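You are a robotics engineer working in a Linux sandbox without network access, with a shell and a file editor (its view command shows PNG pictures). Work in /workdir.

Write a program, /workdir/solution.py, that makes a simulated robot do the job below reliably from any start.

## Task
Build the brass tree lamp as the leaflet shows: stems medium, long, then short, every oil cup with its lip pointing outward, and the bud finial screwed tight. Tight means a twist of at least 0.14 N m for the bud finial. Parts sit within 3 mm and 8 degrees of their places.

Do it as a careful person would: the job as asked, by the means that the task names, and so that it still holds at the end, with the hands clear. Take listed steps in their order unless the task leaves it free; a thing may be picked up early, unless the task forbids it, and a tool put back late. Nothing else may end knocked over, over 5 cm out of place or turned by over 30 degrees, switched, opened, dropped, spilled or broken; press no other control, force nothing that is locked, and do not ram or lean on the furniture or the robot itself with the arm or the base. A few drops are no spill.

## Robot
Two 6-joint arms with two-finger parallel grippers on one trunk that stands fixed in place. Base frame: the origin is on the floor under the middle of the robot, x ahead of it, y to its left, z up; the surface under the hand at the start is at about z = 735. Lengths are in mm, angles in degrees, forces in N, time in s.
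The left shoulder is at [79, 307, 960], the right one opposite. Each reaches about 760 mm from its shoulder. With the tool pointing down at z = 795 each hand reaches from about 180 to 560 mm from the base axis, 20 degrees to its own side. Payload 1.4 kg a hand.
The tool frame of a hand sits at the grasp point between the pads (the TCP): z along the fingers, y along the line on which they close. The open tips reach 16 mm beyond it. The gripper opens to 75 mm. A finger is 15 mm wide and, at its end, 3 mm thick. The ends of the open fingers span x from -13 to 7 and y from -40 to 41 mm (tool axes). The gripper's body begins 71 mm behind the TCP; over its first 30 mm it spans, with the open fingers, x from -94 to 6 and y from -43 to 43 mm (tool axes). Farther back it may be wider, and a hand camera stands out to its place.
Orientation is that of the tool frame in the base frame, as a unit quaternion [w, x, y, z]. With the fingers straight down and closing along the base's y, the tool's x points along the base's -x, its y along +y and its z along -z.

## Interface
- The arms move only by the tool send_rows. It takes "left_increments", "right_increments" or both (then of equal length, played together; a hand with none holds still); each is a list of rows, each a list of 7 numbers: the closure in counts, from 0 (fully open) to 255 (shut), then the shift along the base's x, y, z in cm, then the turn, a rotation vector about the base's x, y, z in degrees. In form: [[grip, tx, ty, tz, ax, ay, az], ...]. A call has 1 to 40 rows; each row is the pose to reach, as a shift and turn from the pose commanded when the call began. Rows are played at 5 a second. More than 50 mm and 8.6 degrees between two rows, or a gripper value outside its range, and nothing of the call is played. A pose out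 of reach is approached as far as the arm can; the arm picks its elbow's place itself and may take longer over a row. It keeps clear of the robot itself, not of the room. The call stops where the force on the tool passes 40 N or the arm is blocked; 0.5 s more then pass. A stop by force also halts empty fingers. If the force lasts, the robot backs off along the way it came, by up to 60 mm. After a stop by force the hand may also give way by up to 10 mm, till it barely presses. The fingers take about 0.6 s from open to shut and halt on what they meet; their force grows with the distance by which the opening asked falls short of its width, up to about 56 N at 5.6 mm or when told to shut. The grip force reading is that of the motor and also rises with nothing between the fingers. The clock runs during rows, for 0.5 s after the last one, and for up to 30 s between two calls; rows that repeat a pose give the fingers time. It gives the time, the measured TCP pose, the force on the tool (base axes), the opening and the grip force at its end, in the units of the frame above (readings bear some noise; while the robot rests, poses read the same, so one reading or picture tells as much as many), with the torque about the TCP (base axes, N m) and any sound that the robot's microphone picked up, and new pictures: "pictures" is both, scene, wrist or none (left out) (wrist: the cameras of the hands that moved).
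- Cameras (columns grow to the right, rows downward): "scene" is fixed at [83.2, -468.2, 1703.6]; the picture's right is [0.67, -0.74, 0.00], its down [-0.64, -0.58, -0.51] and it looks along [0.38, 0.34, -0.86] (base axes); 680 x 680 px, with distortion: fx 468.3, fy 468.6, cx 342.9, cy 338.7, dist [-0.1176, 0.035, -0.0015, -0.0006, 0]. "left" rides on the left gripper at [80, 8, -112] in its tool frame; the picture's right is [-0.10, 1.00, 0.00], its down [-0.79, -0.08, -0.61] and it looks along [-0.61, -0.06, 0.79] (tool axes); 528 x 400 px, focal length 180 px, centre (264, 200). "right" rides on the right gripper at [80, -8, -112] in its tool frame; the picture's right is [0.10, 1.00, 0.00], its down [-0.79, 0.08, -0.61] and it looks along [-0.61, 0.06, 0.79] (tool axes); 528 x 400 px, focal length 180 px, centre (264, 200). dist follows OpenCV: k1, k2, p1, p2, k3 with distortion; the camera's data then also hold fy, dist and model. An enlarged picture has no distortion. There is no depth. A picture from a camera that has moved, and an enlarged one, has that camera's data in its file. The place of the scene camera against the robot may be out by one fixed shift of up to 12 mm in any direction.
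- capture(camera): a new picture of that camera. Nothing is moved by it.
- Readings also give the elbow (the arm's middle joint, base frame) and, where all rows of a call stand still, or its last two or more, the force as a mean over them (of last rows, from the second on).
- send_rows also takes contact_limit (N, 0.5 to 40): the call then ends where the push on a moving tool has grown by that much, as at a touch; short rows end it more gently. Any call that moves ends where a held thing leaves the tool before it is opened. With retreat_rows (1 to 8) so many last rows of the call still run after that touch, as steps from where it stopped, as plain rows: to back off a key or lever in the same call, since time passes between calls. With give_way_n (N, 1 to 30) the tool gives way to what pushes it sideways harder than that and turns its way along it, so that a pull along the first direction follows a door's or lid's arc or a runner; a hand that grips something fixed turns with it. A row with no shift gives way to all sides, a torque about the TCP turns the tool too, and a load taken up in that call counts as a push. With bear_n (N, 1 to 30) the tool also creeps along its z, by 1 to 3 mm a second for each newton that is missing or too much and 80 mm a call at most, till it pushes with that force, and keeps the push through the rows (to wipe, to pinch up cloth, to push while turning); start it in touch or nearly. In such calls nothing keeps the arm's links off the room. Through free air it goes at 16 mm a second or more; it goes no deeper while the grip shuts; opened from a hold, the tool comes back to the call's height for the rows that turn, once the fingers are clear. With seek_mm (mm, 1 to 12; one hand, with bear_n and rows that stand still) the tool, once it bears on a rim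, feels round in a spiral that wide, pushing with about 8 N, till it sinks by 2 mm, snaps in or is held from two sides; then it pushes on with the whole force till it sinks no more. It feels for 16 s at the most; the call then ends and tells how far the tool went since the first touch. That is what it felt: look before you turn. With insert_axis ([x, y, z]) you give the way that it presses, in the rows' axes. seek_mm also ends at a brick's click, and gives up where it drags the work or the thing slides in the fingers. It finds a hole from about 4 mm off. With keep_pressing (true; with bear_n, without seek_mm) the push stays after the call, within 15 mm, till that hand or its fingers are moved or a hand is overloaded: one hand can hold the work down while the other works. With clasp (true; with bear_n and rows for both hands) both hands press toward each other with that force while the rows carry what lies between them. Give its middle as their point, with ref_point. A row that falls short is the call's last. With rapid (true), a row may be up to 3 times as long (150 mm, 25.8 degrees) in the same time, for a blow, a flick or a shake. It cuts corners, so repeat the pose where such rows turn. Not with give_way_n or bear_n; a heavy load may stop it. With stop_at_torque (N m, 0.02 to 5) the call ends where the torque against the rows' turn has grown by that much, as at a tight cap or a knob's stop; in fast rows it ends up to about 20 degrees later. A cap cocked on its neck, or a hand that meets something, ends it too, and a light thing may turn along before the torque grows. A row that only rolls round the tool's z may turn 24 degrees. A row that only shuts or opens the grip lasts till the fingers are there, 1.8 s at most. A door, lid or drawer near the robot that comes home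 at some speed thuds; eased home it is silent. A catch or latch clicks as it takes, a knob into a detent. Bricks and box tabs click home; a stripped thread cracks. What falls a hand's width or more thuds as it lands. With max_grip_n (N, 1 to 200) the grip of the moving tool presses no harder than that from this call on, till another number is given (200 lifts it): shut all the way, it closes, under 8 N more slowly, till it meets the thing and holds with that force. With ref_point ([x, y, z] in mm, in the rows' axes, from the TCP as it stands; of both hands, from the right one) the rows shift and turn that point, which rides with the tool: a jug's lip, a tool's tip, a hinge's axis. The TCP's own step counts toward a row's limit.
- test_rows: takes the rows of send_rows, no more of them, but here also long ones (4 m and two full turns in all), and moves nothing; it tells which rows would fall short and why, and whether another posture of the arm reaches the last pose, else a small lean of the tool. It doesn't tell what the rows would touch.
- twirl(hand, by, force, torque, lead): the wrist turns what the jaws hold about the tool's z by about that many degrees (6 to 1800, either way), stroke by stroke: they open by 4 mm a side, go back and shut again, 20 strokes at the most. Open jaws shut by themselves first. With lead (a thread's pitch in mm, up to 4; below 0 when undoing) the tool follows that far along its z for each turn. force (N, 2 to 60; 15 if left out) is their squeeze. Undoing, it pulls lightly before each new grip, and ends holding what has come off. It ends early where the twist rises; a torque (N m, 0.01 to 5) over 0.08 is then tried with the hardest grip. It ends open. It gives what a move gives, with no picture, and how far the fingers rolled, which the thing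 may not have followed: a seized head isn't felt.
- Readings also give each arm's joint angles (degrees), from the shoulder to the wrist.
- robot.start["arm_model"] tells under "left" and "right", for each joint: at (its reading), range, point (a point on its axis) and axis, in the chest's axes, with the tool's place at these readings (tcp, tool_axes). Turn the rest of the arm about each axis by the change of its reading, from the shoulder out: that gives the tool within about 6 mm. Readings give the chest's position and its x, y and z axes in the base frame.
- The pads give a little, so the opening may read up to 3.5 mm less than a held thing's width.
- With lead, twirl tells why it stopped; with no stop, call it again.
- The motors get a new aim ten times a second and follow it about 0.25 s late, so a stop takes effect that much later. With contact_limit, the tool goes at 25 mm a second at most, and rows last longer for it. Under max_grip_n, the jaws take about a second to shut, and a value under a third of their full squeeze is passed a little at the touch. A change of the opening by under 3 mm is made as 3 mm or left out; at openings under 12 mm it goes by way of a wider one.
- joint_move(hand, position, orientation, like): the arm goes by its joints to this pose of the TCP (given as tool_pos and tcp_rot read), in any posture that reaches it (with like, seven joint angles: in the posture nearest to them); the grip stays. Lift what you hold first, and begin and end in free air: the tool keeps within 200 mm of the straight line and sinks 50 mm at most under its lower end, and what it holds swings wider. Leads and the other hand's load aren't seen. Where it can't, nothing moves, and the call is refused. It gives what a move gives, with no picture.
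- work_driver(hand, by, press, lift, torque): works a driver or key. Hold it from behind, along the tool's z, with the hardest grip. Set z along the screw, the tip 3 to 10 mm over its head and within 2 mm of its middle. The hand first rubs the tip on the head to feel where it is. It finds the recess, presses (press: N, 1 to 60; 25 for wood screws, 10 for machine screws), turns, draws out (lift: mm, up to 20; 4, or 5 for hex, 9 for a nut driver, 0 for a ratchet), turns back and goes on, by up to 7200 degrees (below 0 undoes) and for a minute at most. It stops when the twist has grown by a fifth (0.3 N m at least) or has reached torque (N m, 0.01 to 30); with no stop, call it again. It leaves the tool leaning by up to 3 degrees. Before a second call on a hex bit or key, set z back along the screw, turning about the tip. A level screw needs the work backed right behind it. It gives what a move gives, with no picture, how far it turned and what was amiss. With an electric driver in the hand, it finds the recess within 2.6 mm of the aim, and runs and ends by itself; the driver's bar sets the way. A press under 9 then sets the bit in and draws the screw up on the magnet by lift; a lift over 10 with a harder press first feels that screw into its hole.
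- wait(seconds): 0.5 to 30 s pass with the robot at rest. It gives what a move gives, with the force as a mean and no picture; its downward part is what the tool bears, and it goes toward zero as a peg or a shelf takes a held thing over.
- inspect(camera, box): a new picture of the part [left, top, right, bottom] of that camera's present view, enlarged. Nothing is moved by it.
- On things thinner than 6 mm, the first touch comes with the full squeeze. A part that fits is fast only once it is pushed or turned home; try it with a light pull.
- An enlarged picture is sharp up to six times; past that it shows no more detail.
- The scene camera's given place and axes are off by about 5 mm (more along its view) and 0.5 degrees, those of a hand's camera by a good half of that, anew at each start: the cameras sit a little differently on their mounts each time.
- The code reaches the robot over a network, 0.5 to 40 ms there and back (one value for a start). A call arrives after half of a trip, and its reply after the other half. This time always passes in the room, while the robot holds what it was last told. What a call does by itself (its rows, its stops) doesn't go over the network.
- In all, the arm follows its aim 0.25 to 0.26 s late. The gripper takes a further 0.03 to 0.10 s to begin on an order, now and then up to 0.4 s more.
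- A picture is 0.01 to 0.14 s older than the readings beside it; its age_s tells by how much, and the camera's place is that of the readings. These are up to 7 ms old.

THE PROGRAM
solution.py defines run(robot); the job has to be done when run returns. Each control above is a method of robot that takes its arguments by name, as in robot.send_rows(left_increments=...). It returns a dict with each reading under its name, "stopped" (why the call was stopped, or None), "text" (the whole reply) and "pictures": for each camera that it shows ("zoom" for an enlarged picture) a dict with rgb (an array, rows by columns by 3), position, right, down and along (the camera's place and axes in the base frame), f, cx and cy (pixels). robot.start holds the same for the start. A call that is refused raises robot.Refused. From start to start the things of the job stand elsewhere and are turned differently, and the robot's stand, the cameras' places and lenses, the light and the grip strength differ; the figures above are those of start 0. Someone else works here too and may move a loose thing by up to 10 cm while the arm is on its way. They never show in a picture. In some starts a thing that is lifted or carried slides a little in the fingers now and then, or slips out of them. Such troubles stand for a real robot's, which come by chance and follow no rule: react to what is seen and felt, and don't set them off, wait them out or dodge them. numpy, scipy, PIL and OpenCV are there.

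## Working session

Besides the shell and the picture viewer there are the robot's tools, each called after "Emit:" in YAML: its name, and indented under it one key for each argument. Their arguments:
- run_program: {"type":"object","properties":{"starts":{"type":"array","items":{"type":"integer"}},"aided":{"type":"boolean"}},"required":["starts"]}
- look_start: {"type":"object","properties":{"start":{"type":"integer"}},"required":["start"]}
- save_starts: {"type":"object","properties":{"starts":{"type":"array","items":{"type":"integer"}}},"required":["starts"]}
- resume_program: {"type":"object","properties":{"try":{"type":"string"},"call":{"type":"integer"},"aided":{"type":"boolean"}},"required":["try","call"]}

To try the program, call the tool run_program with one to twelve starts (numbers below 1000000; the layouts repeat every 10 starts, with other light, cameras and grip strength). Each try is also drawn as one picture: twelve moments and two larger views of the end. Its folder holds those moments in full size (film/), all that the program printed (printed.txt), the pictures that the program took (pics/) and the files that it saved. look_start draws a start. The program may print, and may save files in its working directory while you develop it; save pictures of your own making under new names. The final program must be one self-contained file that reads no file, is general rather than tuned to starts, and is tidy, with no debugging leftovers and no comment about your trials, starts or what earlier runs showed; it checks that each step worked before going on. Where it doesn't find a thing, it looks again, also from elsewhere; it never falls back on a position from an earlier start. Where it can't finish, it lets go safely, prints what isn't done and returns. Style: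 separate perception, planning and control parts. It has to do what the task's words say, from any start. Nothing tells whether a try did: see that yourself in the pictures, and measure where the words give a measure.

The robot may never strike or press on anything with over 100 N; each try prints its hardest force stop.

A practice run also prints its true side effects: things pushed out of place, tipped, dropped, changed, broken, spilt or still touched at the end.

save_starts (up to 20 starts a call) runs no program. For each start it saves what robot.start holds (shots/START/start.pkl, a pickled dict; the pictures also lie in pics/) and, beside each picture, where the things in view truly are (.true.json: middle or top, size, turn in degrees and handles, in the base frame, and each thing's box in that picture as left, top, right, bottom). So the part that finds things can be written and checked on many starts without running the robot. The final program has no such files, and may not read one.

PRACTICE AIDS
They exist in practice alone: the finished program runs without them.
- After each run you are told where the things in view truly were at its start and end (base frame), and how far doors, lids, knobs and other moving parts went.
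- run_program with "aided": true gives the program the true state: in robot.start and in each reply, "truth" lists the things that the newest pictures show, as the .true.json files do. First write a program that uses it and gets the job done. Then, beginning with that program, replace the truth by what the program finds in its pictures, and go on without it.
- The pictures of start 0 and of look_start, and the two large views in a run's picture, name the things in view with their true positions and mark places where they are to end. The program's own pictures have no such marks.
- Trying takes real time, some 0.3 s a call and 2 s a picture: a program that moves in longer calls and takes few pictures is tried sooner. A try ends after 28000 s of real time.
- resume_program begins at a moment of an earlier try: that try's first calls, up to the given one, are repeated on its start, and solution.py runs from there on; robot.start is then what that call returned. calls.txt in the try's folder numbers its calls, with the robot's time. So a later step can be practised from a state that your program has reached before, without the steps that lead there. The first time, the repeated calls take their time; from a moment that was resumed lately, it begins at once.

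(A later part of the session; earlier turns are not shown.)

```bash
cd /workdir && cat dev/src/f_job.py dev/src/e_control.py
```

```text
# ======================================================================================
# The job: looking, handling and building
# ======================================================================================

VIEW_SIZE, VIEW_FOCAL = np.array([528, 400]), 180.0
CARRY_SQUEEZE = 25.0
SCREW_SQUEEZE = 45.0
SCREW_OPENING = 44.0
SEATING_TORQUE = 0.15
AIMED_TWIST, LEAST_TWIST = 0.30, 0.22
MOST_STROKES = 40
MOST_TRIES = 12
TRAVEL_FLOOR = 800.0
ROOMY_WAYS = [(45.0, 0), (30.0, 0)]
TIGHT_WAYS = [(30.0, 40), (20.0, 40), (12.0, 60)]
PARTS_BOARD_LOOKS = [(-30, -90, -15), (-30, 70, 20), (-120, 0, 0)]
WORK_BOARD_LOOKS = [(-70, 60, -10), (-50, -130, 20), (70, -150, -15), (100, -20, -25), (90, 110, 20)]
HOVER_GAP = 10.0
BOARDS_APART = 560.0
POSTURE_SPREAD = (0.6, 0.6, 0.6, 4, 4, 4)
IN_HAND_SPREAD = (3, 3, 3, 1.5, 1.5, 1.5)


class Workshop:
    """Both arms and the scene: moves the arms through free air and keeps the scene up to date."""

    def __init__(self, robot):
        self.arms = self.builder, self.helper = Arm(robot, "right"), Arm(robot, "left")
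        self.scene = Scene()
        self.last_seen = np.array([480.0, 0.0, BOARD_Z])
        self.false_alarms = []

    def other(self, arm):
        return self.helper if arm is self.builder else self.builder

    @property
    def loads(self):
        return [arm.load for arm in self.arms if arm.held]

    def brass(self, *but):
        """All the brass that is known, but for these bodies."""
        return [body for body in self.scene.lamp + self.scene.loose if body not in but]

    def missing(self):
        """The kinds of the parts whose places are not known."""
        kinds = list(KIT)
        for body in self.scene.fitted + self.scene.loose + self.loads:
            kinds.remove(body.kind)
        return kinds

    def lose(self, part):
        """Notes that a loose part has to be looked for again."""
        self.scene.loose.remove(part)
        self.last_seen = part.middle

    def other_clusters(self, arm):
        other = self.other(arm)
        return [clustered(np.vstack([apply(pose, shell.points) for pose, shell in other.shells(other.joints)]), 60.0)]

    def follow_free_way(self, arm, goal, attempts):
        """Takes the arm to a posture, by the first of the attempts (room, scatter) that finds a way; tells if one did."""
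        for room, scatter in attempts:
            obstacles = self.scene.obstacles(floor=TRAVEL_FLOOR - room / 2, others=self.other_clusters(arm))
            path = plan_travel(arm.model, obstacles, arm.aim, goal, arm.shells, room, scatter)
            if path is not None:
                stopped = arm.follow(path)
                if stopped:
                    raise Setback(f"the {arm.side} arm stopped on its way: {stopped}")
                arm.trust_reading()
                return True
        return False

    def reaches(self, arm, goal, beside_other=False):
        """The same, with the other arm making way if it has to, unless the arm is to work beside it."""
        if arm.model.leeway(goal) < 0:
            return False
        room = Obstacles([], self.other_clusters(arm)[0]).clearance(arm.shells(goal[None]), 60.0)[0]
        if room < 60 and not beside_other:
            self.park(self.other(arm))
        if self.follow_free_way(arm, goal, ROOMY_WAYS):
            return True
        if not beside_other:
            self.park(self.other(arm))
        return self.follow_free_way(arm, goal, TIGHT_WAYS)

    def travel(self, arm, tool):
        if not self.reaches(arm, arm.model.joints_for(tool)):
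            raise Setback(f"no free way for the {arm.side} arm")

    def park(self, arm):
        goal = np.array([15.0 if arm is self.helper else -25.0, -15, 95, 65, 0, 0])
        if np.abs(arm.aim - goal).max() > 3:
            self.follow_free_way(arm, goal, ROOMY_WAYS + TIGHT_WAYS)

    def withdraw(self, arm):
        """Backs the open hand off what it has let go."""
        arm.slide(shift(clear_way(arm.model, self.scene.obstacles(), arm.tool, arm.opening)) @ arm.tool)

    def view(self, arm, target, azimuth, pitch, distance, roll=None, beside_other=False):
        """Brings the arm's camera to bear on the target; tells whether it could."""
        others = self.other_clusters(arm) if beside_other else []
        toward = (arm.model.shoulder - self.other(arm).model.shoulder)[:3, 3] / 20
        obstacles = self.scene.obstacles(floor=TRAVEL_FLOOR + 15, others=others + [other + toward for other in others])
        goal = plan_view(arm.model, obstacles, arm.aim, target, azimuth, pitch, distance, roll)
        return goal is not None and self.reaches(arm, goal, beside_other)

    def picture(self, arm, points=None, spread=FIXED):
        """A picture that frames the points, or of the whole view."""
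        window = None
        if points is not None:
            local = apply(invert(arm.model.camera(arm.joints)), points)
            pixels = (VIEW_SIZE / 2 + VIEW_FOCAL * local[:, :2] / np.maximum(local[:, 2:], 20)).clip(0, VIEW_SIZE)
            size = np.round(VIEW_SIZE * np.clip(((np.ptp(pixels, axis=0) + 24) / VIEW_SIZE).max(), 0.25, 0.6))
            corner = np.round((pixels.max(0) + pixels.min(0) - size) / 2).clip(0, VIEW_SIZE - size)
            window = np.r_[corner, corner + size]
        rgb, focal, centre, joints = arm.shoot(window)
        other = self.other(arm)
        hand = [item for item in hand_shells(arm.model.tool(joints), arm.opening) if item[1] is not CAMERA]
        picture = Picture(rgb, focal, centre, Body([], arm.model.camera(joints), spread),
                          hand, other.model.shells(other.joints, other.opening), self.scene.ledges)
        picture.joints = joints
        return picture

    def find_mount(self, arm):
        """Measures where the camera sits against the fingers."""
        best = 0.0
        for y, azimuth in ((-40, 0), (-100, -30), (40, 30)):
            tool = shift(300, arm.model.shoulder[1, 3] + y, 900) @ tool_attitude(azimuth, -12.0)
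            self.travel(arm, tool)
            rgb, focal, centre, _ = arm.shoot((172, 140, 356, 280))
            picture = Picture(rgb, focal, centre, Body([], arm.read_mount, (0.2, 0.2, 0.2, 3, 3, 3)))
            match = find_mount(picture, arm.opening)
            if match > best:
                best, arm.model.mount = match, picture.eye.pose
            if best > 0.8:
                break

    def learn_posture(self, arm, board=None):
        """Measures where the arm's camera truly is, against the boards and the foot, and refines its model.

        board: one that is to be searched for first, because the model may still be far out. Gives the picture.
        """
        picture = self.picture(arm, spread=(2.5, 2.5, 2.5, 15, 15, 15) if board else POSTURE_SPREAD)
        if board:
            found = find_board(picture, 2 * board.pieces[0].max(0)[:2], board.pose[1, 3])
            if found is None:
                return picture
            picture.eye.pose = board.pose @ invert(found) @ picture.eye.pose
        scene = self.scene
        marks = scene.boards + [Body.of(FOOT, foot.pose, (0, 0, 0, 1.5, 1.5, 0)) for foot in scene.lamp[:1]]
        fit([picture], marks, (10, 8, 6, 4, 3, 2, 2) if board else (4, 3, 2, 2), scene.fitted + scene.loose + self.loads)
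        if max(mark.match for mark in marks) > 0.55:
            arm.model.learn(picture.joints, picture.eye.pose, picture.eye.covariance)
        if scene.foot and arm is self.builder and min(marks[0].match, marks[-1].match) > 0.6:
            scene.move_lamp((marks[-1].pose - scene.foot.pose)[:3, 3] / 2)
        return picture

    def mind_strays(self, picture):
        """Notes brass that no known part accounts for, so that the arms keep off it till it is examined."""
        scene = self.scene
        unseen = picture.mask([scene.leaflet]) | picture.screened()
        unseen |= cv2.dilate(picture.mask(self.brass() + self.loads), np.ones((15, 15), np.uint8))
        for blob in brass_blobs(picture, unseen, [], scene.zone):
            log('STRAY', blob.spot, 'area %.0f cut %.1f scale %.2f' % (blob.area, blob.cut, blob.scale))  #dbg
            noted = [stray.mean(0) for stray in scene.strays] + self.false_alarms
            steep = angle_between(picture.eye.pose[:3, 3] - blob.spot, UP) < 62
            if steep and blob.area > 600 and blob.scale > 0.55 and all(norm((blob.spot - spot)[:2]) > 35 for spot in noted):
                points = np.vstack([picture.on_plane(blob.pixels, BOARD_Z + height) for height in (5, 15, 25)])
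                scene.strays.append(thinned(points, 6.0))
                show('stray', picture, self.brass())  #dbg

    def examine_strays(self):
        while self.scene.strays:
            spot = self.scene.strays[-1].mean(0)
            if not self.examine(spot, 150):
                self.false_alarms.append(spot)
            self.scene.strays.pop()

    def measure_board(self, size, near_y, aim_y, eye_spread):
        """Finds a board for the first time, against the one that is known already, if any."""
        for azimuth, pitch in ((0, 25), (20, 25), (-20, 25), (0, 40)):
            if self.view(self.builder, np.array([480.0, aim_y, BOARD_Z]), azimuth, pitch, 430, 0):
                picture = self.picture(self.builder, spread=eye_spread)
                found = find_board(picture, size, near_y)
                if found is not None:
                    boards = [board_body(size, found, (0, 0, 4, 20, 20, 0))] + self.scene.boards
                    fit([picture], boards, (12, 10, 8, 6, 4, 3, 2, 2), self.scene.lamp)
                    if min(board.match for board in boards) > 0.5:
                        return board_body(size, boards[0].pose)
        raise Setback("a board is not to be seen")

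    def calibrate(self, arm, board):
        """Looks at the board from several sides, to learn how far the arm's readings are out."""
        for azimuth, pitch, distance, roll in ((0, 25, 430, 0), (-30, 35, 420, 45), (-25, 50, 380, -30),
                                               (0, 55, 400, 0), (30, 50, 380, 30), (35, 30, 420, -45)):
            if self.view(arm, board.pose[:3, 3], azimuth, pitch, distance, roll):
                self.learn_posture(arm, board)
        if len(arm.model.sightings) < 4:
            raise Setback(f"the {arm.side} camera does not see its board well")

    def find_foot(self):
        """Finds the lamp foot on the work board, or finds it again."""
        scene, arm = self.scene, self.builder
        start = scene.foot.pose if scene.foot else scene.work_board.pose @ shift(0, 50, 0)
        for azimuth in (0, -30, 30):
            if self.view(arm, start[:3, 3], azimuth, 40, 400):
                picture = self.picture(arm)
                foot = Body.of(FOOT, start, (0, 0, 0, 20, 20, 0))
                foot.pose = shift(board_shift(picture, foot, 110)) @ foot.pose
                clutter = [Body.of(part.kind, foot.pose @ invert(start) @ part.pose) for part in scene.fitted]
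                fit([picture], [foot], (6, 4, 3), clutter)
                fit([self.picture(arm, foot.points)], [foot], (8, 5, 3, 3), clutter)
                if foot.match > 0.55:
                    scene.foot = scene.foot or Body.of(FOOT, foot.pose)
                    scene.move_lamp((foot.pose - scene.foot.pose)[:3, 3])
                    return
        raise Setback("the lamp foot is not to be seen")

    def get_bearings(self):
        scene, builder, helper = self.scene, self.builder, self.helper
        scene.work_board = scene.parts_board = scene.foot = None
        self.find_mount(builder)
        self.find_mount(helper)
        y = builder.model.shoulder[1, 3]
        scene.work_board = self.measure_board(WORK_BOARD, y, y, (2, 2, 0.5, 5, 5, 12))
        self.calibrate(builder, scene.work_board)
        self.find_foot()
        self.park(helper)
        y = scene.work_board.pose[1, 3]
        scene.parts_board = self.measure_board(PARTS_BOARD, y + BOARDS_APART, y + BOARDS_APART / 2, POSTURE_SPREAD)
        self.calibrate(helper, scene.parts_board)

    def identify(self, *picture_sets):
        """Looks for the parts that are missing, in sets of pictures that show different places."""
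        scene, wanted, findings = self.scene, self.missing(), []
        if not wanted:
            return []
        for pictures in picture_sets:
            known = self.brass() + self.loads + [bodies[0] for bodies in findings]
            findings += find_parts(pictures, wanted, known, [scene.leaflet], scene.support, scene.zone)
        found = assign_kinds(findings, wanted)
        scene.loose += found
        [show('find', p, found, scene.lamp) for ps in picture_sets for p in ps]  #dbg
        [log('  found', b.kind.name, b.middle, 'tilt %.0f yaw %.0f match %.2f' % (tilt_of(b.pose), bearing(b.pose[:3, 0]), b.match)) for b in found]  #dbg
        return found

    def arm_for(self, point):
        return self.helper if point[1] > self.scene.parts_board.pose[1, 3] - 230 else self.builder

    def glance(self, point, azimuth, pitch, distance, radius):
        """A picture, if one can be had, of what lies within the radius round a point."""
        arm = self.arm_for(point)
        if not self.view(arm, point, bearing(point - arm.model.shoulder[:3, 3]) + azimuth, pitch, distance):
            return []
        self.learn_posture(arm)
        return [self.picture(arm, ring(radius, 0, 12) + point)]

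    def survey(self):
        """Looks over both boards and round them, and takes stock afresh."""
        scene, picture_sets = self.scene, []
        for board, looks in ((scene.parts_board, PARTS_BOARD_LOOKS), (scene.work_board, WORK_BOARD_LOOKS)):
            picture_sets.append([picture for x, y, azimuth in looks
                                 for picture in self.glance((board.pose @ shift(x, y, 0))[:3, 3], azimuth, 22, 340, 150)])
        scene.loose = []
        self.identify(*picture_sets)

    def examine(self, point, radius):
        """Looks afresh, from two sides, at what lies round a point; gives the parts that it newly finds."""
        pictures = [picture for azimuth in (-35, 35) for picture in self.glance(point, azimuth, 28, 170 + radius, radius)]
        self.forget_absent(pictures)
        return self.identify(pictures)

    def confirm(self, part):
        """Looks closely at a part that was found from afar."""
        self.scene.loose.remove(part)
        self.examine(part.middle, part.kind.radius + 20)
        if part.kind in self.missing() and all(norm(part.middle - other.middle) > 22 for other in self.scene.loose):
            self.scene.loose.append(part)

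    def forget_absent(self, pictures):
        """Drops the loose parts that the pictures show not to be in their places."""
        for part in list(self.scene.loose):
            others = self.brass(part) + self.loads
            views = [picture for picture in pictures if picture.clear_view(part, others) > 0.7]
            if views and max(measured(view, part, 8, resting_spread(part.pose), others).match for view in views) < 0.45:
                self.scene.loose.remove(part)

    def search(self, kind):
        """Looks where a part was last seen, then farther and farther off, till none of that kind is missing."""
        near = np.r_[self.last_seen[:2], BOARD_Z]
        spots = apply(self.scene.work_board.pose, box((-130, 90), np.arange(-260, 700, 170), [0]))
        for spot in [near] + sorted(spots, key=lambda spot: norm(spot - near)):
            if kind in self.missing():
                for part in self.examine(spot, 150):
                    if part in self.scene.loose:
                        self.confirm(part)


# ======================================================================================
# Control: one arm with its gripper and camera
# ======================================================================================

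ROWS_PER_SECOND = 5
WRIST_STIFFNESS = 0.14  # N m for each degree by which the hand trails its aim


class Setback(Exception):
    """A step did not work out; the job looks again and goes on from what it finds."""


def camera_pose(shot):
    axes = np.array([shot["right"], shot["down"], shot["along"]]).T
    return make_pose(Rotation.from_matrix(axes).as_matrix(), shot["position"])


class Arm:
    """Plays paths of joints as rows, works the gripper and takes pictures."""

    def __init__(self, robot, side):
        self.robot, self.side, self.reply = robot, side, robot.start
        self.commanded = self.read_pose
        self.read_mount = invert(self.commanded) @ camera_pose(robot.start["pictures"][side])
        shoulder = np.r_[robot.start["arm_model"][side]["point"][0][:2], robot.start["chest position"][2]]
        self.model = ArmModel(shoulder, self.read_mount)
        self.closure, self.squeeze = 0.0, 200.0
        self.held = self.in_hand = self.taken_from = None

    def reading(self, name):
        return np.asarray(self.reply[f"{self.side}_{name}"], float)

    @property
    def read_pose(self):
        return make_pose(Rotation.from_quat(np.roll(self.reading("tcp_rot"), -1)).as_matrix(), self.reading("tool_pos"))

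    @property
    def joints(self):
        return self.model.read_joints(self.read_pose)

    @property
    def aim(self):
        return self.model.read_joints(self.commanded)

    @property
    def tool(self):
        return self.model.tool(self.joints)

    @property
    def opening(self):
        return float(self.reading("gripper_width"))

    @property
    def load(self):
        """The held part, where it is thought to be."""
        return Body.of(self.held, self.tool @ self.in_hand)

    def shells(self, joints):
        shells = self.model.shells(joints, self.opening)
        return shells + [(shells[0][0] @ self.in_hand, self.held.shell)] if self.held else shells

    @property
    def lag(self):
        """The twist from the aim to the tool. The joints are soft, so it tells of loads and touches."""
        return twist_between(self.commanded, self.read_pose)

    @property
    def twist(self):
        """The torque against a clockwise turn: the mean of what the motors and the soft wrist tell, as each is rough."""
        return (self.reading("moment")[2] + WRIST_STIFFNESS * self.lag[2]) / 2

    def play(self, rows_of_joints, **options):
        """Sends one row for each posture; gives why the robot stopped early, or None."""
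        poses = self.model.read_pose(np.asarray(rows_of_joints))
        for first in range(0, len(poses), 40):
            batch = poses[first:first + 40]
            twists = twist_between(self.commanded, batch)
            rows = np.c_[np.full(len(twists), self.closure), twists[:, 3:] / 10, twists[:, :3]]
            try:
                self.reply = self.robot.send_rows(**{f"{self.side}_increments": rows.tolist()}, pictures="none",
                                                  max_grip_n=self.squeeze, **options)
            except self.robot.Refused as refusal:
                raise Setback(f"the robot refused a move: {refusal}") from refusal
            stopped = self.reply["stopped"] or ("out of reach" if "out of reach" in self.reply["text"] else None)
            self.commanded = self.read_pose if stopped else batch[-1]
            if self.held and (self.opening < 10 or "left the tool" in (stopped or "")):
                kind, self.held = self.held, None
                raise Setback(f"the {kind.name} slipped out of the fingers")
            if stopped:
                return stopped
        return None

    def trust_reading(self):
        """With an empty hand in free air, a lag means that the robot aims elsewhere than was reckoned."""
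        if not self.held and (norm(self.lag[3:]) > 2.8 or norm(self.lag[:3]) > 0.9):
            self.commanded = nudge(self.commanded, 0.8 * self.lag)

    def follow(self, path, speed=170.0, **options):
        """Moves along a path of joints at that speed (mm/s), easing in and out."""
        dense = np.vstack([np.linspace(a, b, int(np.abs(a - b).max()) + 2) for a, b in zip(path, path[1:])])
        poses = self.model.read_pose(dense)
        steps = twist_between(poses[:-1], poses[1:])
        turns = np.maximum(norm(steps[:, :3]), np.abs(np.diff(dense, axis=0)).max(1) * 0.8)
        effort = np.r_[0, np.cumsum(np.maximum(norm(steps[:, 3:]) * ROWS_PER_SECOND / speed, turns / 7.8) + 1e-9)]
        count = int(effort[-1]) + 2
        pace = np.minimum(np.minimum(np.arange(count) + 0.5, np.arange(count)[::-1] + 0.5), 1.0)
        marks = np.cumsum(pace) / pace.sum() * effort[-1]
        return self.play(np.stack([np.interp(marks, effort, column) for column in dense.T], 1), **options)

    def _move_through(self, path, speed, **options):
        if self.model.leeway(path).min() < min(self.model.leeway(path[0]), 0) - 0.5:
            raise Setback("a pose is out of reach")
        return self.follow(path, speed, **options)

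    def aim_at(self, tool, speed, **options):
        """Moves the aim of the tool to a pose in a straight line."""
        return self._move_through(straight_path(self.model, self.model.tool(self.aim), tool), speed, **options)

    def slide(self, tool, speed=90.0, **options):
        """Moves the tool to a pose in a straight line; the arm's droop under a load is made up for."""
        droop = twist_between(self.model.tool(self.aim), self.tool) if self.held else np.zeros(6)
        return self.aim_at(nudge(tool, -droop), speed, **options)

    def shift_aim(self, twist, speed):
        return self.aim_at(nudge(self.model.tool(self.aim), twist), speed)

    def push(self, way, speed):
        """Moves the aim along a way; gives how far the tool came along it."""
        start = self.tool
        self.shift_aim(np.r_[0, 0, 0, way], speed)
        return (self.tool - start)[:3, 3] @ way / norm(way)

    def swing(self, point, angle, sink=0.0, **options):
        """Turns the aim about the upright line through the point, and lowers it on the way."""
        shares = np.linspace(0, 1, int(abs(angle) / 3) + 2)
        tools = shift(0.0, 0.0, -sink * shares) @ turn_about(point, angle * shares) @ self.model.tool(self.aim)
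        return self._move_through(self.model.joints_for(tools), 90.0, **options)

    def relax(self):
        """Hands the load over to what it rests on, so that the hand will not spring up when it opens."""
        self.aim_at(self.tool, 25.0)
        if norm(self.lag[3:]) > 2:
            self.aim_at(self.tool, 25.0)

    def set_opening(self, opening):
        """The fingers go to this opening during the next move."""
        self.closure = float(np.clip(255 * (1 - opening / MAX_OPENING), 0, 255))

    def open(self, opening):
        self.set_opening(opening)
        self.held = None
        self.play([self.aim] * 2)

    def shut(self, squeeze):
        self.closure, self.squeeze = 255.0, squeeze
        self.play([self.aim] * 3)

    def shoot(self, window=None):
        """A picture of the whole view or of a window in it, as (rgb, focal length, centre, joints)."""
        if window is None:
            shot = self.robot.capture(camera=self.side)["pictures"][self.side]
        else:
            shot = self.robot.inspect(camera=self.side, box=[int(edge) for edge in window])["pictures"]["zoom"]
        joints = self.model.read_joints(camera_pose(shot) @ invert(self.read_mount))
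        return np.asarray(shot["rgb"]), shot["f"], (shot["cx"] - 0.5, shot["cy"] - 0.5), joints
```

```bash
cd /workdir && cat dev/src/d_planning.py
```

```text
# ======================================================================================
# Planning: the work place, grasps, moves, views and paths
# ======================================================================================

CLEAR_ENOUGH = 14.0
LEAST_ROOM = -1.0
HOVER_Z = 850.0
STOP_COST = 7.0
CHANCE = np.random.default_rng(0)
GRIP_POINT = np.array([-3.0, 0.0, 7.5])
AROUND = np.arange(0.0, 360.0, 10.0)
LEANS = np.array([8, 16, 24, 32, 39, 45, 51, 54, 57, 60, 66, 74, 82.0])
PITCHES = np.concatenate([np.r_[-90, -LEANS[::-1], 0, LEANS] + half for half in (0, 180)])


class Obstacles:
    """What an arm has to stay clear of: convex solids, and clusters of points on smaller things."""

    def __init__(self, solids, clusters):
        self.solids, self.clusters = solids, clusters
        self.centres = (clusters.max(1) + clusters.min(1)) / 2
        self.radii = norm(clusters - self.centres[:, None]).max(1)

    def clearance(self, shells, enough=CLEAR_ENOUGH):
        """The least distance, up to enough, for each of many postures given as (poses, Shell) pairs."""
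        least = np.full(len(shells[0][0]), enough)
        for poses, shell in shells:
            live = np.flatnonzero(least > -5)
            middles, radius = apply(poses[live], shell.middle[None])[:, 0], shell.radius + enough
            for solid in self.solids:
                rows = live[solid.distance(middles) < radius]
                least[rows] = np.minimum(least[rows], solid.distance(apply(poses[rows], shell.points)).min(1))
            rows, columns = np.nonzero((cdist(middles, self.centres) < radius + self.radii) & (least[live, None] > -5))
            rows = live[rows]
            local = ((self.centres[columns] - poses[rows, :3, 3])[:, None] @ poses[rows, :3, :3])[:, 0]
            for solid in shell.solids:
                near = solid.distance(local) - self.radii[columns] < least[rows]
                frames = poses[rows[near]]
                points = (self.clusters[columns[near]] - frames[:, None, :3, 3]) @ frames[:, :3, :3]
                np.minimum.at(least, rows[near], solid.distance(points).min(1))
        return least

    def blocking(self, eyes, target):
        """How many clusters lie on the line of sight from each eye to the target."""
        rays, offsets = eyes - target, self.centres - target
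        along = rays / norm(rays)[:, None] @ offsets.T
        across = np.sqrt(np.maximum(norm(offsets) ** 2 - along ** 2, 0))
        return ((along > 35) & (along < norm(rays)[:, None]) & (across < self.radii + 8)).sum(1)


class Scene:
    """What is known of the work place."""

    def __init__(self):
        self.work_board = self.parts_board = self.foot = None
        self.loose, self.fitted = [], []
        self.strays, self.failed_grasps = [], []

    @property
    def boards(self):
        return [board for board in (self.work_board, self.parts_board) if board is not None]

    @property
    def lamp(self):
        return [self.foot] + self.fitted if self.foot else []

    @property
    def pegs(self):
        return apply(self.work_board.pose, np.c_[PEGS, np.zeros(len(PEGS))])

    @property
    def zone(self):
        """Where loose parts can be."""
        return Convex(apply(self.work_board.pose, box((-260, 235), (-380, 765), (-60, 100))))

    @property
    def leaflet(self):
        return Body([np.vstack([box([x], (-235, 235), [z]) for x, z in ((122, -12), (122, 40), (235, 290))])],
                    self.parts_board.pose)

    @property
    def ledges(self):
        """The boards as solids that hide what lies on the table behind them."""
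        return [Convex(apply(board.pose, np.vstack([board.pieces[0] - depth * UP for depth in (1.5, 20)])))
                for board in self.boards]

    def edge_distance(self, point):
        """How far the point lies outside the nearest board; negative over one."""
        return min((np.abs(apply(invert(board.pose), point[None])[0]) - board.pieces[0].max(0))[:2].max()
                   for board in self.boards)

    def support(self, point):
        return BOARD_Z if self.edge_distance(point) < 0 else TABLE_Z

    def settled(self, part):
        """A copy of the part that rests exactly on the table or a board, if it is that near to one."""
        gap = part.points[:, 2].min() - self.support(part.middle)
        return Body.of(part.kind, shift(0, 0, -gap * (abs(gap) < 6)) @ part.pose)

    def furniture(self, floor):
        """Solids for the table (filled up to the floor height), the robot's stand and all round the boards."""
        pieces = [box((-500, 1500), (-1500, 1500), (0, floor)), box((-500, 165), (-700, 700), (0, 900))]
        pieces += [box((-100, 140), (y - 55, y + 55), (0, 1010)) for y in (-300, 300)]
        pieces += [apply(board.pose, np.vstack([board.pieces[0], board.pieces[0] - 50 * UP])) for board in self.boards]
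        if self.foot is None:
            pieces.append(box((370, 1500), (-1500, 1500), (0, 1000)))
        else:
            behind = box((232, 900), (-1000, 1500), (-100, 300))
            leaflet = np.vstack([box((116, 300), (330, 770), [-15]), box((215, 300), (330, 770), [290])])
            beside = box((-260, 300), (750, 1200), (-100, 100))
            pieces += [apply(self.work_board.pose, piece) for piece in (behind, leaflet, beside)]
        return [Convex(piece) for piece in pieces]

    def obstacles(self, without=None, floor=TABLE_Z, others=()):
        clusters = [CUP.clusters[:0], *others, *map(clustered, self.strays)]
        clusters += [apply(body.pose, body.kind.clusters) for body in self.lamp + self.loose if body is not without]
        if self.work_board is not None:
            clusters += [clustered(np.vstack([ring(3.5, z, 4) for z in (4, 8, 12)])) + peg for peg in self.pegs]
        return Obstacles(self.furniture(floor), np.concatenate(clusters))

    def finished(self):
        """The scene as it would be with the whole lamp built, and the loose parts still where they are."""
        scene = copy.copy(self)
        scene.fitted = [Body.of(kind, self.seat(kind)) for kind in STACK]
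        scene.fitted += [Body.of(CUP, socket) for crown in scene.fitted for socket in sockets_of(crown)]
        return scene

    def on_rod(self, kind):
        return next((body for body in self.fitted if body.kind is kind), None)

    def near_rod(self, point):
        return self.foot is not None and norm((point - self.foot.pose[:3, 3])[:2]) < 30

    def round_rod(self, part):
        """Whether the rod goes through a part that is held."""
        return self.near_rod(part.middle) and part.pose[2, 3] < self.foot.pose[2, 3] + ROD_HEIGHT

    def cups_on(self, crown):
        """The cup in each of the crown's sockets, or None."""
        return [next((cup for cup in self.fitted if cup.kind is CUP and norm(cup.pose[:3, 3] - socket[:3, 3]) < 20), None)
                for socket in sockets_of(crown)]

    def move_lamp(self, way):
        for body in self.lamp:
            body.pose = shift(way) @ body.pose

    def move_crown(self, crown, rotation):
        """Gives the crown another attitude; its cups go with it."""
        change = make_pose(rotation, crown.pose[:3, 3]) @ invert(crown.pose)
        for body in filter(None, [*self.cups_on(crown), crown]):
            body.pose = change @ body.pose

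    def seat(self, kind):
        """Where a part of the stack belongs on the rod."""
        height = COLLAR_HEIGHT + sum(below.height for below in STACK[:STACK.index(kind)])
        return self.foot.pose @ shift(0, 0, height) @ turn("z", CROWN_YAW.get(kind, 0.0))


def sockets_of(crown):
    """The poses of a crown's cups, each with its lip outward."""
    count = crown.kind.folds if crown.kind.reach else 0
    return [crown.pose @ turn("z", 360.0 * k / count) @ shift(crown.kind.reach, 0, SOCKET_FLOOR) for k in range(count)]


def sits_well(part, pose):
    """Whether a part that is measured at the pose is in its place on the lamp."""
    error = twist_between(part.pose, pose)
    if part.kind is CUP:
        return norm(error[:2]) < 6 and abs(error[2]) < 5.5 and norm(error[3:5]) < 4 and abs(error[5]) < 3.5
    return norm(error[3:5]) < 7 and abs(error[5]) < 6


class Grasps:
    """All the grasps of one kind of part, as a table of tool poses in the part's frame.

    Rows go round the part's axis. Columns pitch the hand against that axis; the last two take the part by its ends.
    """

    def __init__(self, kind):
        self.kind = kind
        across = shift(0, 0, kind.grip_height) @ tool_attitude(0.0, PITCHES)
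        by_ends = shift(kind.middle) @ tool_attitude(0.0, 90.0) @ turn("z", [90.0, -90.0])
        self.poses = turn("z", AROUND)[:, None] @ np.concatenate([across, by_ends]) @ shift(-GRIP_POINT)
        self.widths = np.tile(np.r_[[kind.grip_width] * len(PITCHES), kind.height, kind.height], (len(AROUND), 1))
        self.openings = np.minimum(self.widths + 15, MAX_OPENING)
        extras = Obstacles([], kind.extra_clusters)
        room = np.min([extras.clearance(hand_shells(self.poses.reshape(-1, 4, 4), openings.ravel()))
                       for openings in (self.openings, self.widths)], 0)
        self.costs = crowding_cost(room).reshape(self.widths.shape) / 2
        self.costs[:, -2:] += 4 if 90 in kind.tilts else np.inf

    def merged(self, costs):
        """Each grasp's least cost among those that the part's symmetry makes equal to it."""
        if self.kind.reversible:
            across = np.roll(costs[:, :-2], len(PITCHES) // 2, 1)
            costs = np.minimum(costs, np.hstack([across, costs[:, :-3:-1]]))
        folds = self.kind.folds or len(AROUND)
        return np.tile(costs.reshape(folds, -1, costs.shape[1]).min(0), (folds, 1))


def hover_height(pose):
    """The height at which the hand waits over a part at this pose."""
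    return max(HOVER_Z, pose[2, 3] + 65)


def grip_z(tools):
    return apply(tools, GRIP_POINT[None])[..., 0, 2]


def raised(tools, height):
    """The tool poses lifted till their grip points are at that height at least."""
    return shift(0.0, 0.0, np.maximum(height - grip_z(tools), 0)) @ tools


def crowding_cost(clearance, least=LEAST_ROOM):
    room = np.maximum(clearance - least, 0)
    return np.where(room > 0, 60 / (room + 2) - 60 / (CLEAR_ENOUGH - least + 2), np.inf)


@functools.cache
def grasps_of(kind):
    return Grasps(kind)


def tool_costs(model, obstacles, tools, openings, heights, least_room=LEAST_ROOM):
    """How awkward each tool pose is, the way up through the heights (of the grip point) included."""
    heights = (0, *heights, min(heights) - 22, min(heights) - 44, min(heights) - 66)
    joints = np.array([model.joints_for(raised(tools, height)) for height in heights])
    leeway = model.leeway(joints).min(0)
    room = np.where(leeway > least_room + 3, CLEAR_ENOUGH, least_room)
    for level in joints:
        live = room > least_room
        room[live] = np.minimum(room[live], obstacles.clearance(model.shells(level[live], openings[live])))
    posture = np.nan_to_num((joints[0, :, 4] / 60) ** 2 + (joints[0, :, 5] / 120) ** 2)
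    return crowding_cost(room, least_room) + 12 / np.clip(leeway, 0.5, 15) + posture + 8 * np.abs(tools[:, 2, 1])


def grasp_costs(model, obstacles, kind, pose, heights=None, slant=np.eye(4)):
    """The table of costs for holding a part at that pose with each of its grasps.

    A cup is hard to measure from the side, so grasps that bring the camera low cost more for it.
    """
    grasps = grasps_of(kind)
    tools = pose @ grasps.poses @ slant
    live = np.isfinite(grasps.costs).any(0) & (np.abs(tools[..., 2, 1]) < 0.55) & (tools[..., 2, 2] < 0.1)
    costs = np.full(live.shape, np.inf)
    costs[live] = tool_costs(model, obstacles, tools[live], grasps.openings[live], heights or [hover_height(pose)])
    grazing = np.degrees(np.arcsin(-tools[..., 2, 0].clip(-1, 0))) - 33
    return costs + 0.3 * np.maximum(grazing, 0) * (kind is CUP)


def fitting_costs(model, obstacles, kind, pose, heights):
    """The same for fitting a part. Grasps from which the camera cannot look under it cost more."""
    camera_rise = (pose @ grasps_of(kind).poses)[..., 2, 0]
    blind = 8 * np.maximum(camera_rise, 0) if kind is CUP else 60 * np.maximum(camera_rise + 0.4, 0)
    return 2 * grasp_costs(model, obstacles, kind, pose, heights) + blind


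def picking_costs(model, obstacles, part):
    """The same for taking a part, with the table of grasps: where it is hard to get at, they may slant a little."""
    grasps = grasps_of(part.kind)
    slants, tables = [np.eye(4)], [grasp_costs(model, obstacles, part.kind, part.pose) + grasps.costs]
    if tables[0].min() > 10 and norm(part.middle - model.shoulder[:3, 3]) < 720:
        for twist in box((-5, 0, 5), (-3, 0, 3), (-5, 0, 5)):
            slants.append(nudge(shift(GRIP_POINT), np.r_[twist, 0, 0, 0]) @ shift(-GRIP_POINT))
            costs = grasp_costs(model, obstacles, part.kind, part.pose, slant=slants[-1])
            tables.append(costs + grasps.costs + norm(twist) / 3)
    return np.min(tables, 0), grasps.poses @ np.array(slants)[np.argmin(tables, 0)]


class Move:
    """One arm takes the part with a grasp, and carries it to a stop on the way or, with none, to its goal.

    falls: the part is meant to tip over when it is let go at the stop.
    """

    def __init__(self, arm, part, grasp, index, cost, stop, falls=False):
        grasps = grasps_of(part.kind)
        self.arm, self.part, self.grasp, self.cost, self.stop, self.falls = arm, part, grasp, cost, stop, falls
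        self.width, self.opening = grasps.widths[index], grasps.openings[index]


def free_spots(scene, obstacles, kind, arms, margin):
    """Places, well apart, with level room for a part; those handy for all the arms come first."""
    table_end = scene.work_board.pose[1, 3] - TABLE_END
    spots = box(np.arange(280, 560, 12.0), np.arange(table_end + kind.radius + 60, 300, 12.0), [BOARD_Z])
    room = (cdist(spots[:, :2], obstacles.centres[:, :2]) - obstacles.radii / 2).min(1) - kind.radius
    reach = cdist(spots[:, :2], [arm.model.shoulder[:2, 3] for arm in arms])
    awkward = (((reach - 390) / 90) ** 2).max(1) - np.minimum(room, 90) / 25
    chosen = []
    for index in np.argsort(awkward):
        spot, edge = spots[index], scene.edge_distance(spots[index])
        level = edge < -margin or edge > kind.radius + 8
        if room[index] > 15 and level and all(norm(spot - other) > 70 for other in chosen):
            chosen.append(spot)
            yield np.r_[spot[:2], scene.support(spot)]


def resting_at(kind, attitudes, spot):
    """The poses in which a part, turned like the attitudes, rests with its middle over the spot."""
    centred = shift(-apply(attitudes, kind.middle[None])[..., 0, :]) @ attitudes
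    return shift(spot - UP * apply(centred, kind.corners)[..., 2:].min(-2)) @ centred


def nearest_equal(kind, pose, actual):
    """Of the poses that the part's symmetry makes equal to this one, the nearest to the actual pose."""
    equals = kind.equals(pose)
    return equals[np.argmin(norm(twist_between(actual, equals)))]


def upright_stops(scene, obstacles, part, arms):
    """Stops at which the part stands, as (pose, {arm: table of costs})."""
    kind, merged = part.kind, grasps_of(part.kind).merged
    spots = list(itertools.islice(free_spots(scene, obstacles, kind, arms, 20), 12))
    for spot in spots[:2] + [spot for spot in spots[2:] if spot[2] == BOARD_Z][:2]:
        tables = {arm: grasp_costs(arm.model, obstacles, kind, shift(spot)) for arm in arms}
        for row in range(len(AROUND) // kind.folds if kind.folds else 1):
            yield shift(spot) @ turn("z", AROUND[row]), {arm: merged(np.roll(tables[arm], -row, 0)) for arm in arms}


def lying_stops(scene, obstacles, part, arms):
    """Stops at which the part lies as it does now, but in a better place and direction."""
    kind, merged = part.kind, grasps_of(part.kind).merged
    for spot in itertools.islice(free_spots(scene, obstacles, kind, arms, 40), 1):
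        outward = bearing(spot - arms[-1].model.shoulder[:3, 3]) - bearing(part.pose[:3, 2])
        for angle in np.arange(0, 180 if kind.reversible else 360, 45):
            pose = resting_at(kind, turn("z", outward + angle) @ part.pose, spot)
            yield pose, {arm: merged(grasp_costs(arm.model, obstacles, kind, pose)) for arm in arms}


def plan_tipping(scene, cup, picks, holds):
    """The cheapest move that lays an upturned cup on its side, from where it falls onto its foot or its flank."""
    obstacles, moves = scene.obstacles(cup), []
    tools = tool_attitude(AROUND[::2, None], np.arange(-50, 60, 6.0)).reshape(-1, 4, 4)
    for arm, costs in picks.items():
        spots = list(itertools.islice(free_spots(scene, obstacles, CUP, [arm], 50), 2))
        bests = [(row, column) for column in range(costs.shape[1]) for row in np.argsort(costs[:, column])[:3]]
        for index, spot, fall in itertools.product(bests, spots, (2, 12)):
            grasp = holds[arm][index]
            attitudes = tools @ invert(grasp)
            attitudes = attitudes[(tilt_of(attitudes) < 104) & (attitudes[:, 2, 0] > -0.3)]
            if np.isfinite(costs[index]) and len(attitudes):
                poses = resting_at(CUP, attitudes, spot + fall * UP)
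                openings = np.full(len(poses), CUP.grip_width + 16)
                total = tool_costs(arm.model, obstacles, poses @ grasp, openings, [HOVER_Z]) + tilt_of(poses) / 4
                total += costs[index] + fall / 2
                moves.append(Move(arm, cup, grasp, index, total.min(), poses[np.argmin(total)], falls=True))
    return min((move for move in moves if np.isfinite(move.cost)), key=lambda move: move.cost, default=None)


def plan_move(scene, part, goal_costs, builder, helper, early=False):
    """The first move of the cheapest chain of moves to a goal at which the builder's grasps cost so much.

    early: the part is to wait at a stop that stays within reach when the lamp is built.
    """
    kind, grasps = part.kind, grasps_of(part.kind)
    arms = [builder] if part.middle[1] < scene.parts_board.pose[1, 3] - 330 else [builder, helper]
    picks, holds = {}, {}
    for arm in arms:
        picks[arm], holds[arm] = picking_costs(arm.model, scene.obstacles(part), part)
        tools = part.pose @ holds[arm]
        for failed in scene.failed_grasps:
            alike = (norm(tools[..., :3, :3] - failed[:3, :3]).sum(-1) < 0.9) & (norm((tools - failed)[..., :3, 3]) < 30)
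            picks[arm] += 5 * alike
    if kind is CUP and tilt_of(part.pose) > 120:
        return plan_tipping(scene, part, picks, holds)
    never = np.full(goal_costs.shape, np.inf)
    to_goal = {builder: grasps.merged(goal_costs), helper: never}
    by_stops = {arm: never for arm in arms}
    next_stop = {arm: np.zeros(goal_costs.shape, int) for arm in arms}
    stops, least = [], min(pick.min() for pick in picks.values()) + goal_costs.min()

    def cheapest():
        moves = []
        for arm in arms:
            for ahead in [by_stops[arm]] + ([] if early else [to_goal[arm]]):
                costs = picks[arm] + ahead
                index = np.unravel_index(np.argmin(costs), costs.shape)
                if np.isfinite(costs[index]):
                    stop = stops[next_stop[arm][index]][0] if ahead is by_stops[arm] else None
                    moves.append(Move(arm, part, holds[arm][index], index, costs[index], stop))
        return min(moves, key=lambda move: move.cost, default=None)

    for more_stops in (upright_stops, lying_stops)[:2 if tilt_of(part.pose) > 30 else 1]:
        move = cheapest()
        if move is not None and move.cost <= least + STOP_COST * (2 if stops else 1):
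            break
        stops += more_stops(scene, (scene.finished() if early else scene).obstacles(part), part, arms)
        for _, (number, (pose, tables)) in itertools.product(range(2), enumerate(stops)):
            rest = min((tables[arm] + grasps.costs + np.minimum(to_goal[arm], by_stops[arm])).min() for arm in arms)
            for arm in arms:
                costs = tables[arm] + rest + STOP_COST * (1 if tilt_of(pose) < 1 else 1.5)
                next_stop[arm][costs < by_stops[arm]] = number
                by_stops[arm] = np.minimum(by_stops[arm], costs)
    return cheapest()


def best_placing(model, obstacles, poses, in_hand, opening, heights=(HOVER_Z,)):
    """Of several poses for a held part, the one that the arm reaches best; None if it reaches none."""
    tools = poses @ invert(in_hand)
    costs = tool_costs(model, obstacles, tools, np.full(len(tools), opening), heights, least_room=-2.5)
    return poses[np.argmin(costs)] if np.isfinite(costs.min()) else None


def turning_range(model, obstacles, tool, point, opening):
    """The least and the greatest angle by which the hand can swing about the upright line through the point."""
    angles = np.arange(-180, 181, 3.0)
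    joints = model.joints_for(turn_about(point, angles) @ tool)
    free = model.leeway(joints) > 3
    free[free] = obstacles.clearance(model.shells(joints[free], opening)) > 1
    barred = np.r_[-183, angles[~free], 183]
    return min(barred[barred <= 0].max() + 3, 0), max(barred[barred >= 0].min() - 3, 0)


def plan_screwing(model, obstacles, finial, opening):
    """The tool pose on the standing finial from which the hand can swing the farthest, both ways together."""
    point = finial.pose[:3, 3] + FINIAL.grip_height * UP
    pitches = np.array([12, 16, 20, 24, 28, 34, 42.0])
    tools = shift(point) @ tool_attitude(bearing(point - model.shoulder[:3, 3]), pitches) @ shift(-GRIP_POINT)
    return max(tools, key=lambda tool: np.ptp(turning_range(model, obstacles, tool, point, opening)))


def plan_view(model, obstacles, joints, target, azimuth, pitch, distance, roll=None):
    """Joints that show the target in the camera's free field, seen as nearly as may be from that way and distance."""
    grid = np.array(list(itertools.product((0, 15, -15, 30, -30, 50, -50, 75, -75), (0, 10, -10, 20, -20, 35),
                                           (1, 0.8, 1.25, 1.6), (0, 30, -30, 60, -60, 90, -90), (10, 22))))
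    side, rise, stretch, spin, aim = grid.T
    rays = tool_attitude(azimuth + side, pitch + rise)
    tools = (shift(target) @ rays @ shift(0.0, 0.0, -distance * stretch) @ turn("z", spin + (roll or 0))
             @ turn("y", aim) @ shift(-model.mount[:3, 3]))
    options = model.joints_for(tools)
    costs = ((side / 25) ** 2 + (rise / 14) ** 2 + (np.log(stretch) / 0.3) ** 2
             + (spin / (80 if roll is None else 25)) ** 2 + np.nan_to_num(np.abs(options - joints).max(1)) / 100)
    ranked = [i for i in np.argsort(costs) if model.leeway(options[i]) > 4]
    for batch in np.array_split(ranked, len(ranked) // 100 + 1):
        if len(batch):
            room = obstacles.clearance(model.shells(options[batch], MAX_OPENING))
            total = costs[batch] + obstacles.blocking(model.camera(options[batch])[:, :3, 3], target) / 2
            if room.max() >= CLEAR_ENOUGH:
                return options[batch[np.argmin(np.where(room >= CLEAR_ENOUGH, total, np.inf))]]
    return None


def straight_path(model, start, end, step=5.0):
    """Joints along the straight way between two tool poses."""
    twist = twist_between(start, end)
    shares = np.linspace(0, 1, int(max(norm(twist[3:]), 4 * norm(twist[:3])) / step) + 2)
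    return model.joints_for(np.array([nudge(start, twist * share) for share in shares]))


def clear_way(model, obstacles, tool, opening):
    """The shift by which an open hand best gets clear of what is between its fingers; zero if it reaches none."""
    back, level = -tool[:3, 2], -heading(bearing(tool[:3, 1]) - 90)
    ways = [60 * back, 60 * UP + 30 * back, 45 * UP, 45 * UP + 45 * level, 20 * UP + 60 * level]
    paths = [straight_path(model, tool, shift(way) @ tool) for way in ways]
    options = [(round(obstacles.clearance(model.shells(path, opening)).clip(-3, 6).mean(), 1), way)
               for way, path in zip(ways, paths) if model.leeway(path[1:]).min() > 1]
    return max(options, key=lambda option: option[0], default=(0, np.zeros(3)))[1]


def via_postures(model, end):
    """Postures through which the arm may come to, or leave, the end of a path."""
    tool = model.tool(end)
    backed = [model.joints_for(shift(way) @ tool)
              for way in (50 * UP, 110 * UP, 200 * UP, -60 * tool[:3, 2], -130 * tool[:3, 2])]
    folded = [np.r_[end[0], lean, elbow, wrist, end[4:] * share]
              for lean, elbow, wrist in ((-10, 85, 55), (-15, 110, 70), (-25, 80, 45)) for share in (1, 0)]
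    aside = [posture + [swing, 0, 0, 0, 0, 0] for posture in (end, backed[0], backed[3], backed[4]) for swing in (-14, 14)]
    return backed + folded + aside


def plan_travel(model, obstacles, start, goal, shells, room, scatter=0):
    """A path of joints that keeps that much room, less near its ends; None if there is no way.

    shells(joints) tells the solids of the arm and of what it holds.
    scatter: how many postures are drawn by chance round each end, besides the usual ones.
    """
    nodes = [node for end in (start, goal) for node in via_postures(model, end)]
    nodes += [end + CHANCE.normal(size=6) * spread for end in (start, goal) for spread in np.linspace(4, 25, scatter)]
    nodes = np.array([node for node in nodes if model.leeway(node) > 2])
    nodes = [start, goal, *nodes[obstacles.clearance(shells(nodes), room) > min(room, 30) / 3]]
    ends = model.tool(np.array([start, goal]))[:, :3, 3]
    room_at_ends = obstacles.clearance(shells(np.array([start, goal])), room)

    def is_free(a, b):
        joints = np.linspace(a, b, int(np.abs(a - b).max() / 2) + 2)
        wanted = (room_at_ends + cdist(model.tool(joints)[:, :3, 3], ends) * room / 250).min(1)
        return (obstacles.clearance(shells(joints), room) > np.minimum(wanted, room) - 2).all()

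    queue, done = [(0.0, 0.0, [0])], set()
    while queue:
        _, length, route = heapq.heappop(queue)
        last = route[-1]
        if last in done or (last != 0 and not is_free(nodes[route[-2]], nodes[last])):
            continue
        if last == 1:
            return np.array([nodes[i] for i in route])
        done.add(last)
        for i in set(range(len(nodes))) - done:
            longer = length + np.abs(nodes[i] - nodes[last]).max() + 5
            heapq.heappush(queue, (longer + np.abs(nodes[i] - goal).max(), longer, route + [i]))
    return None
```

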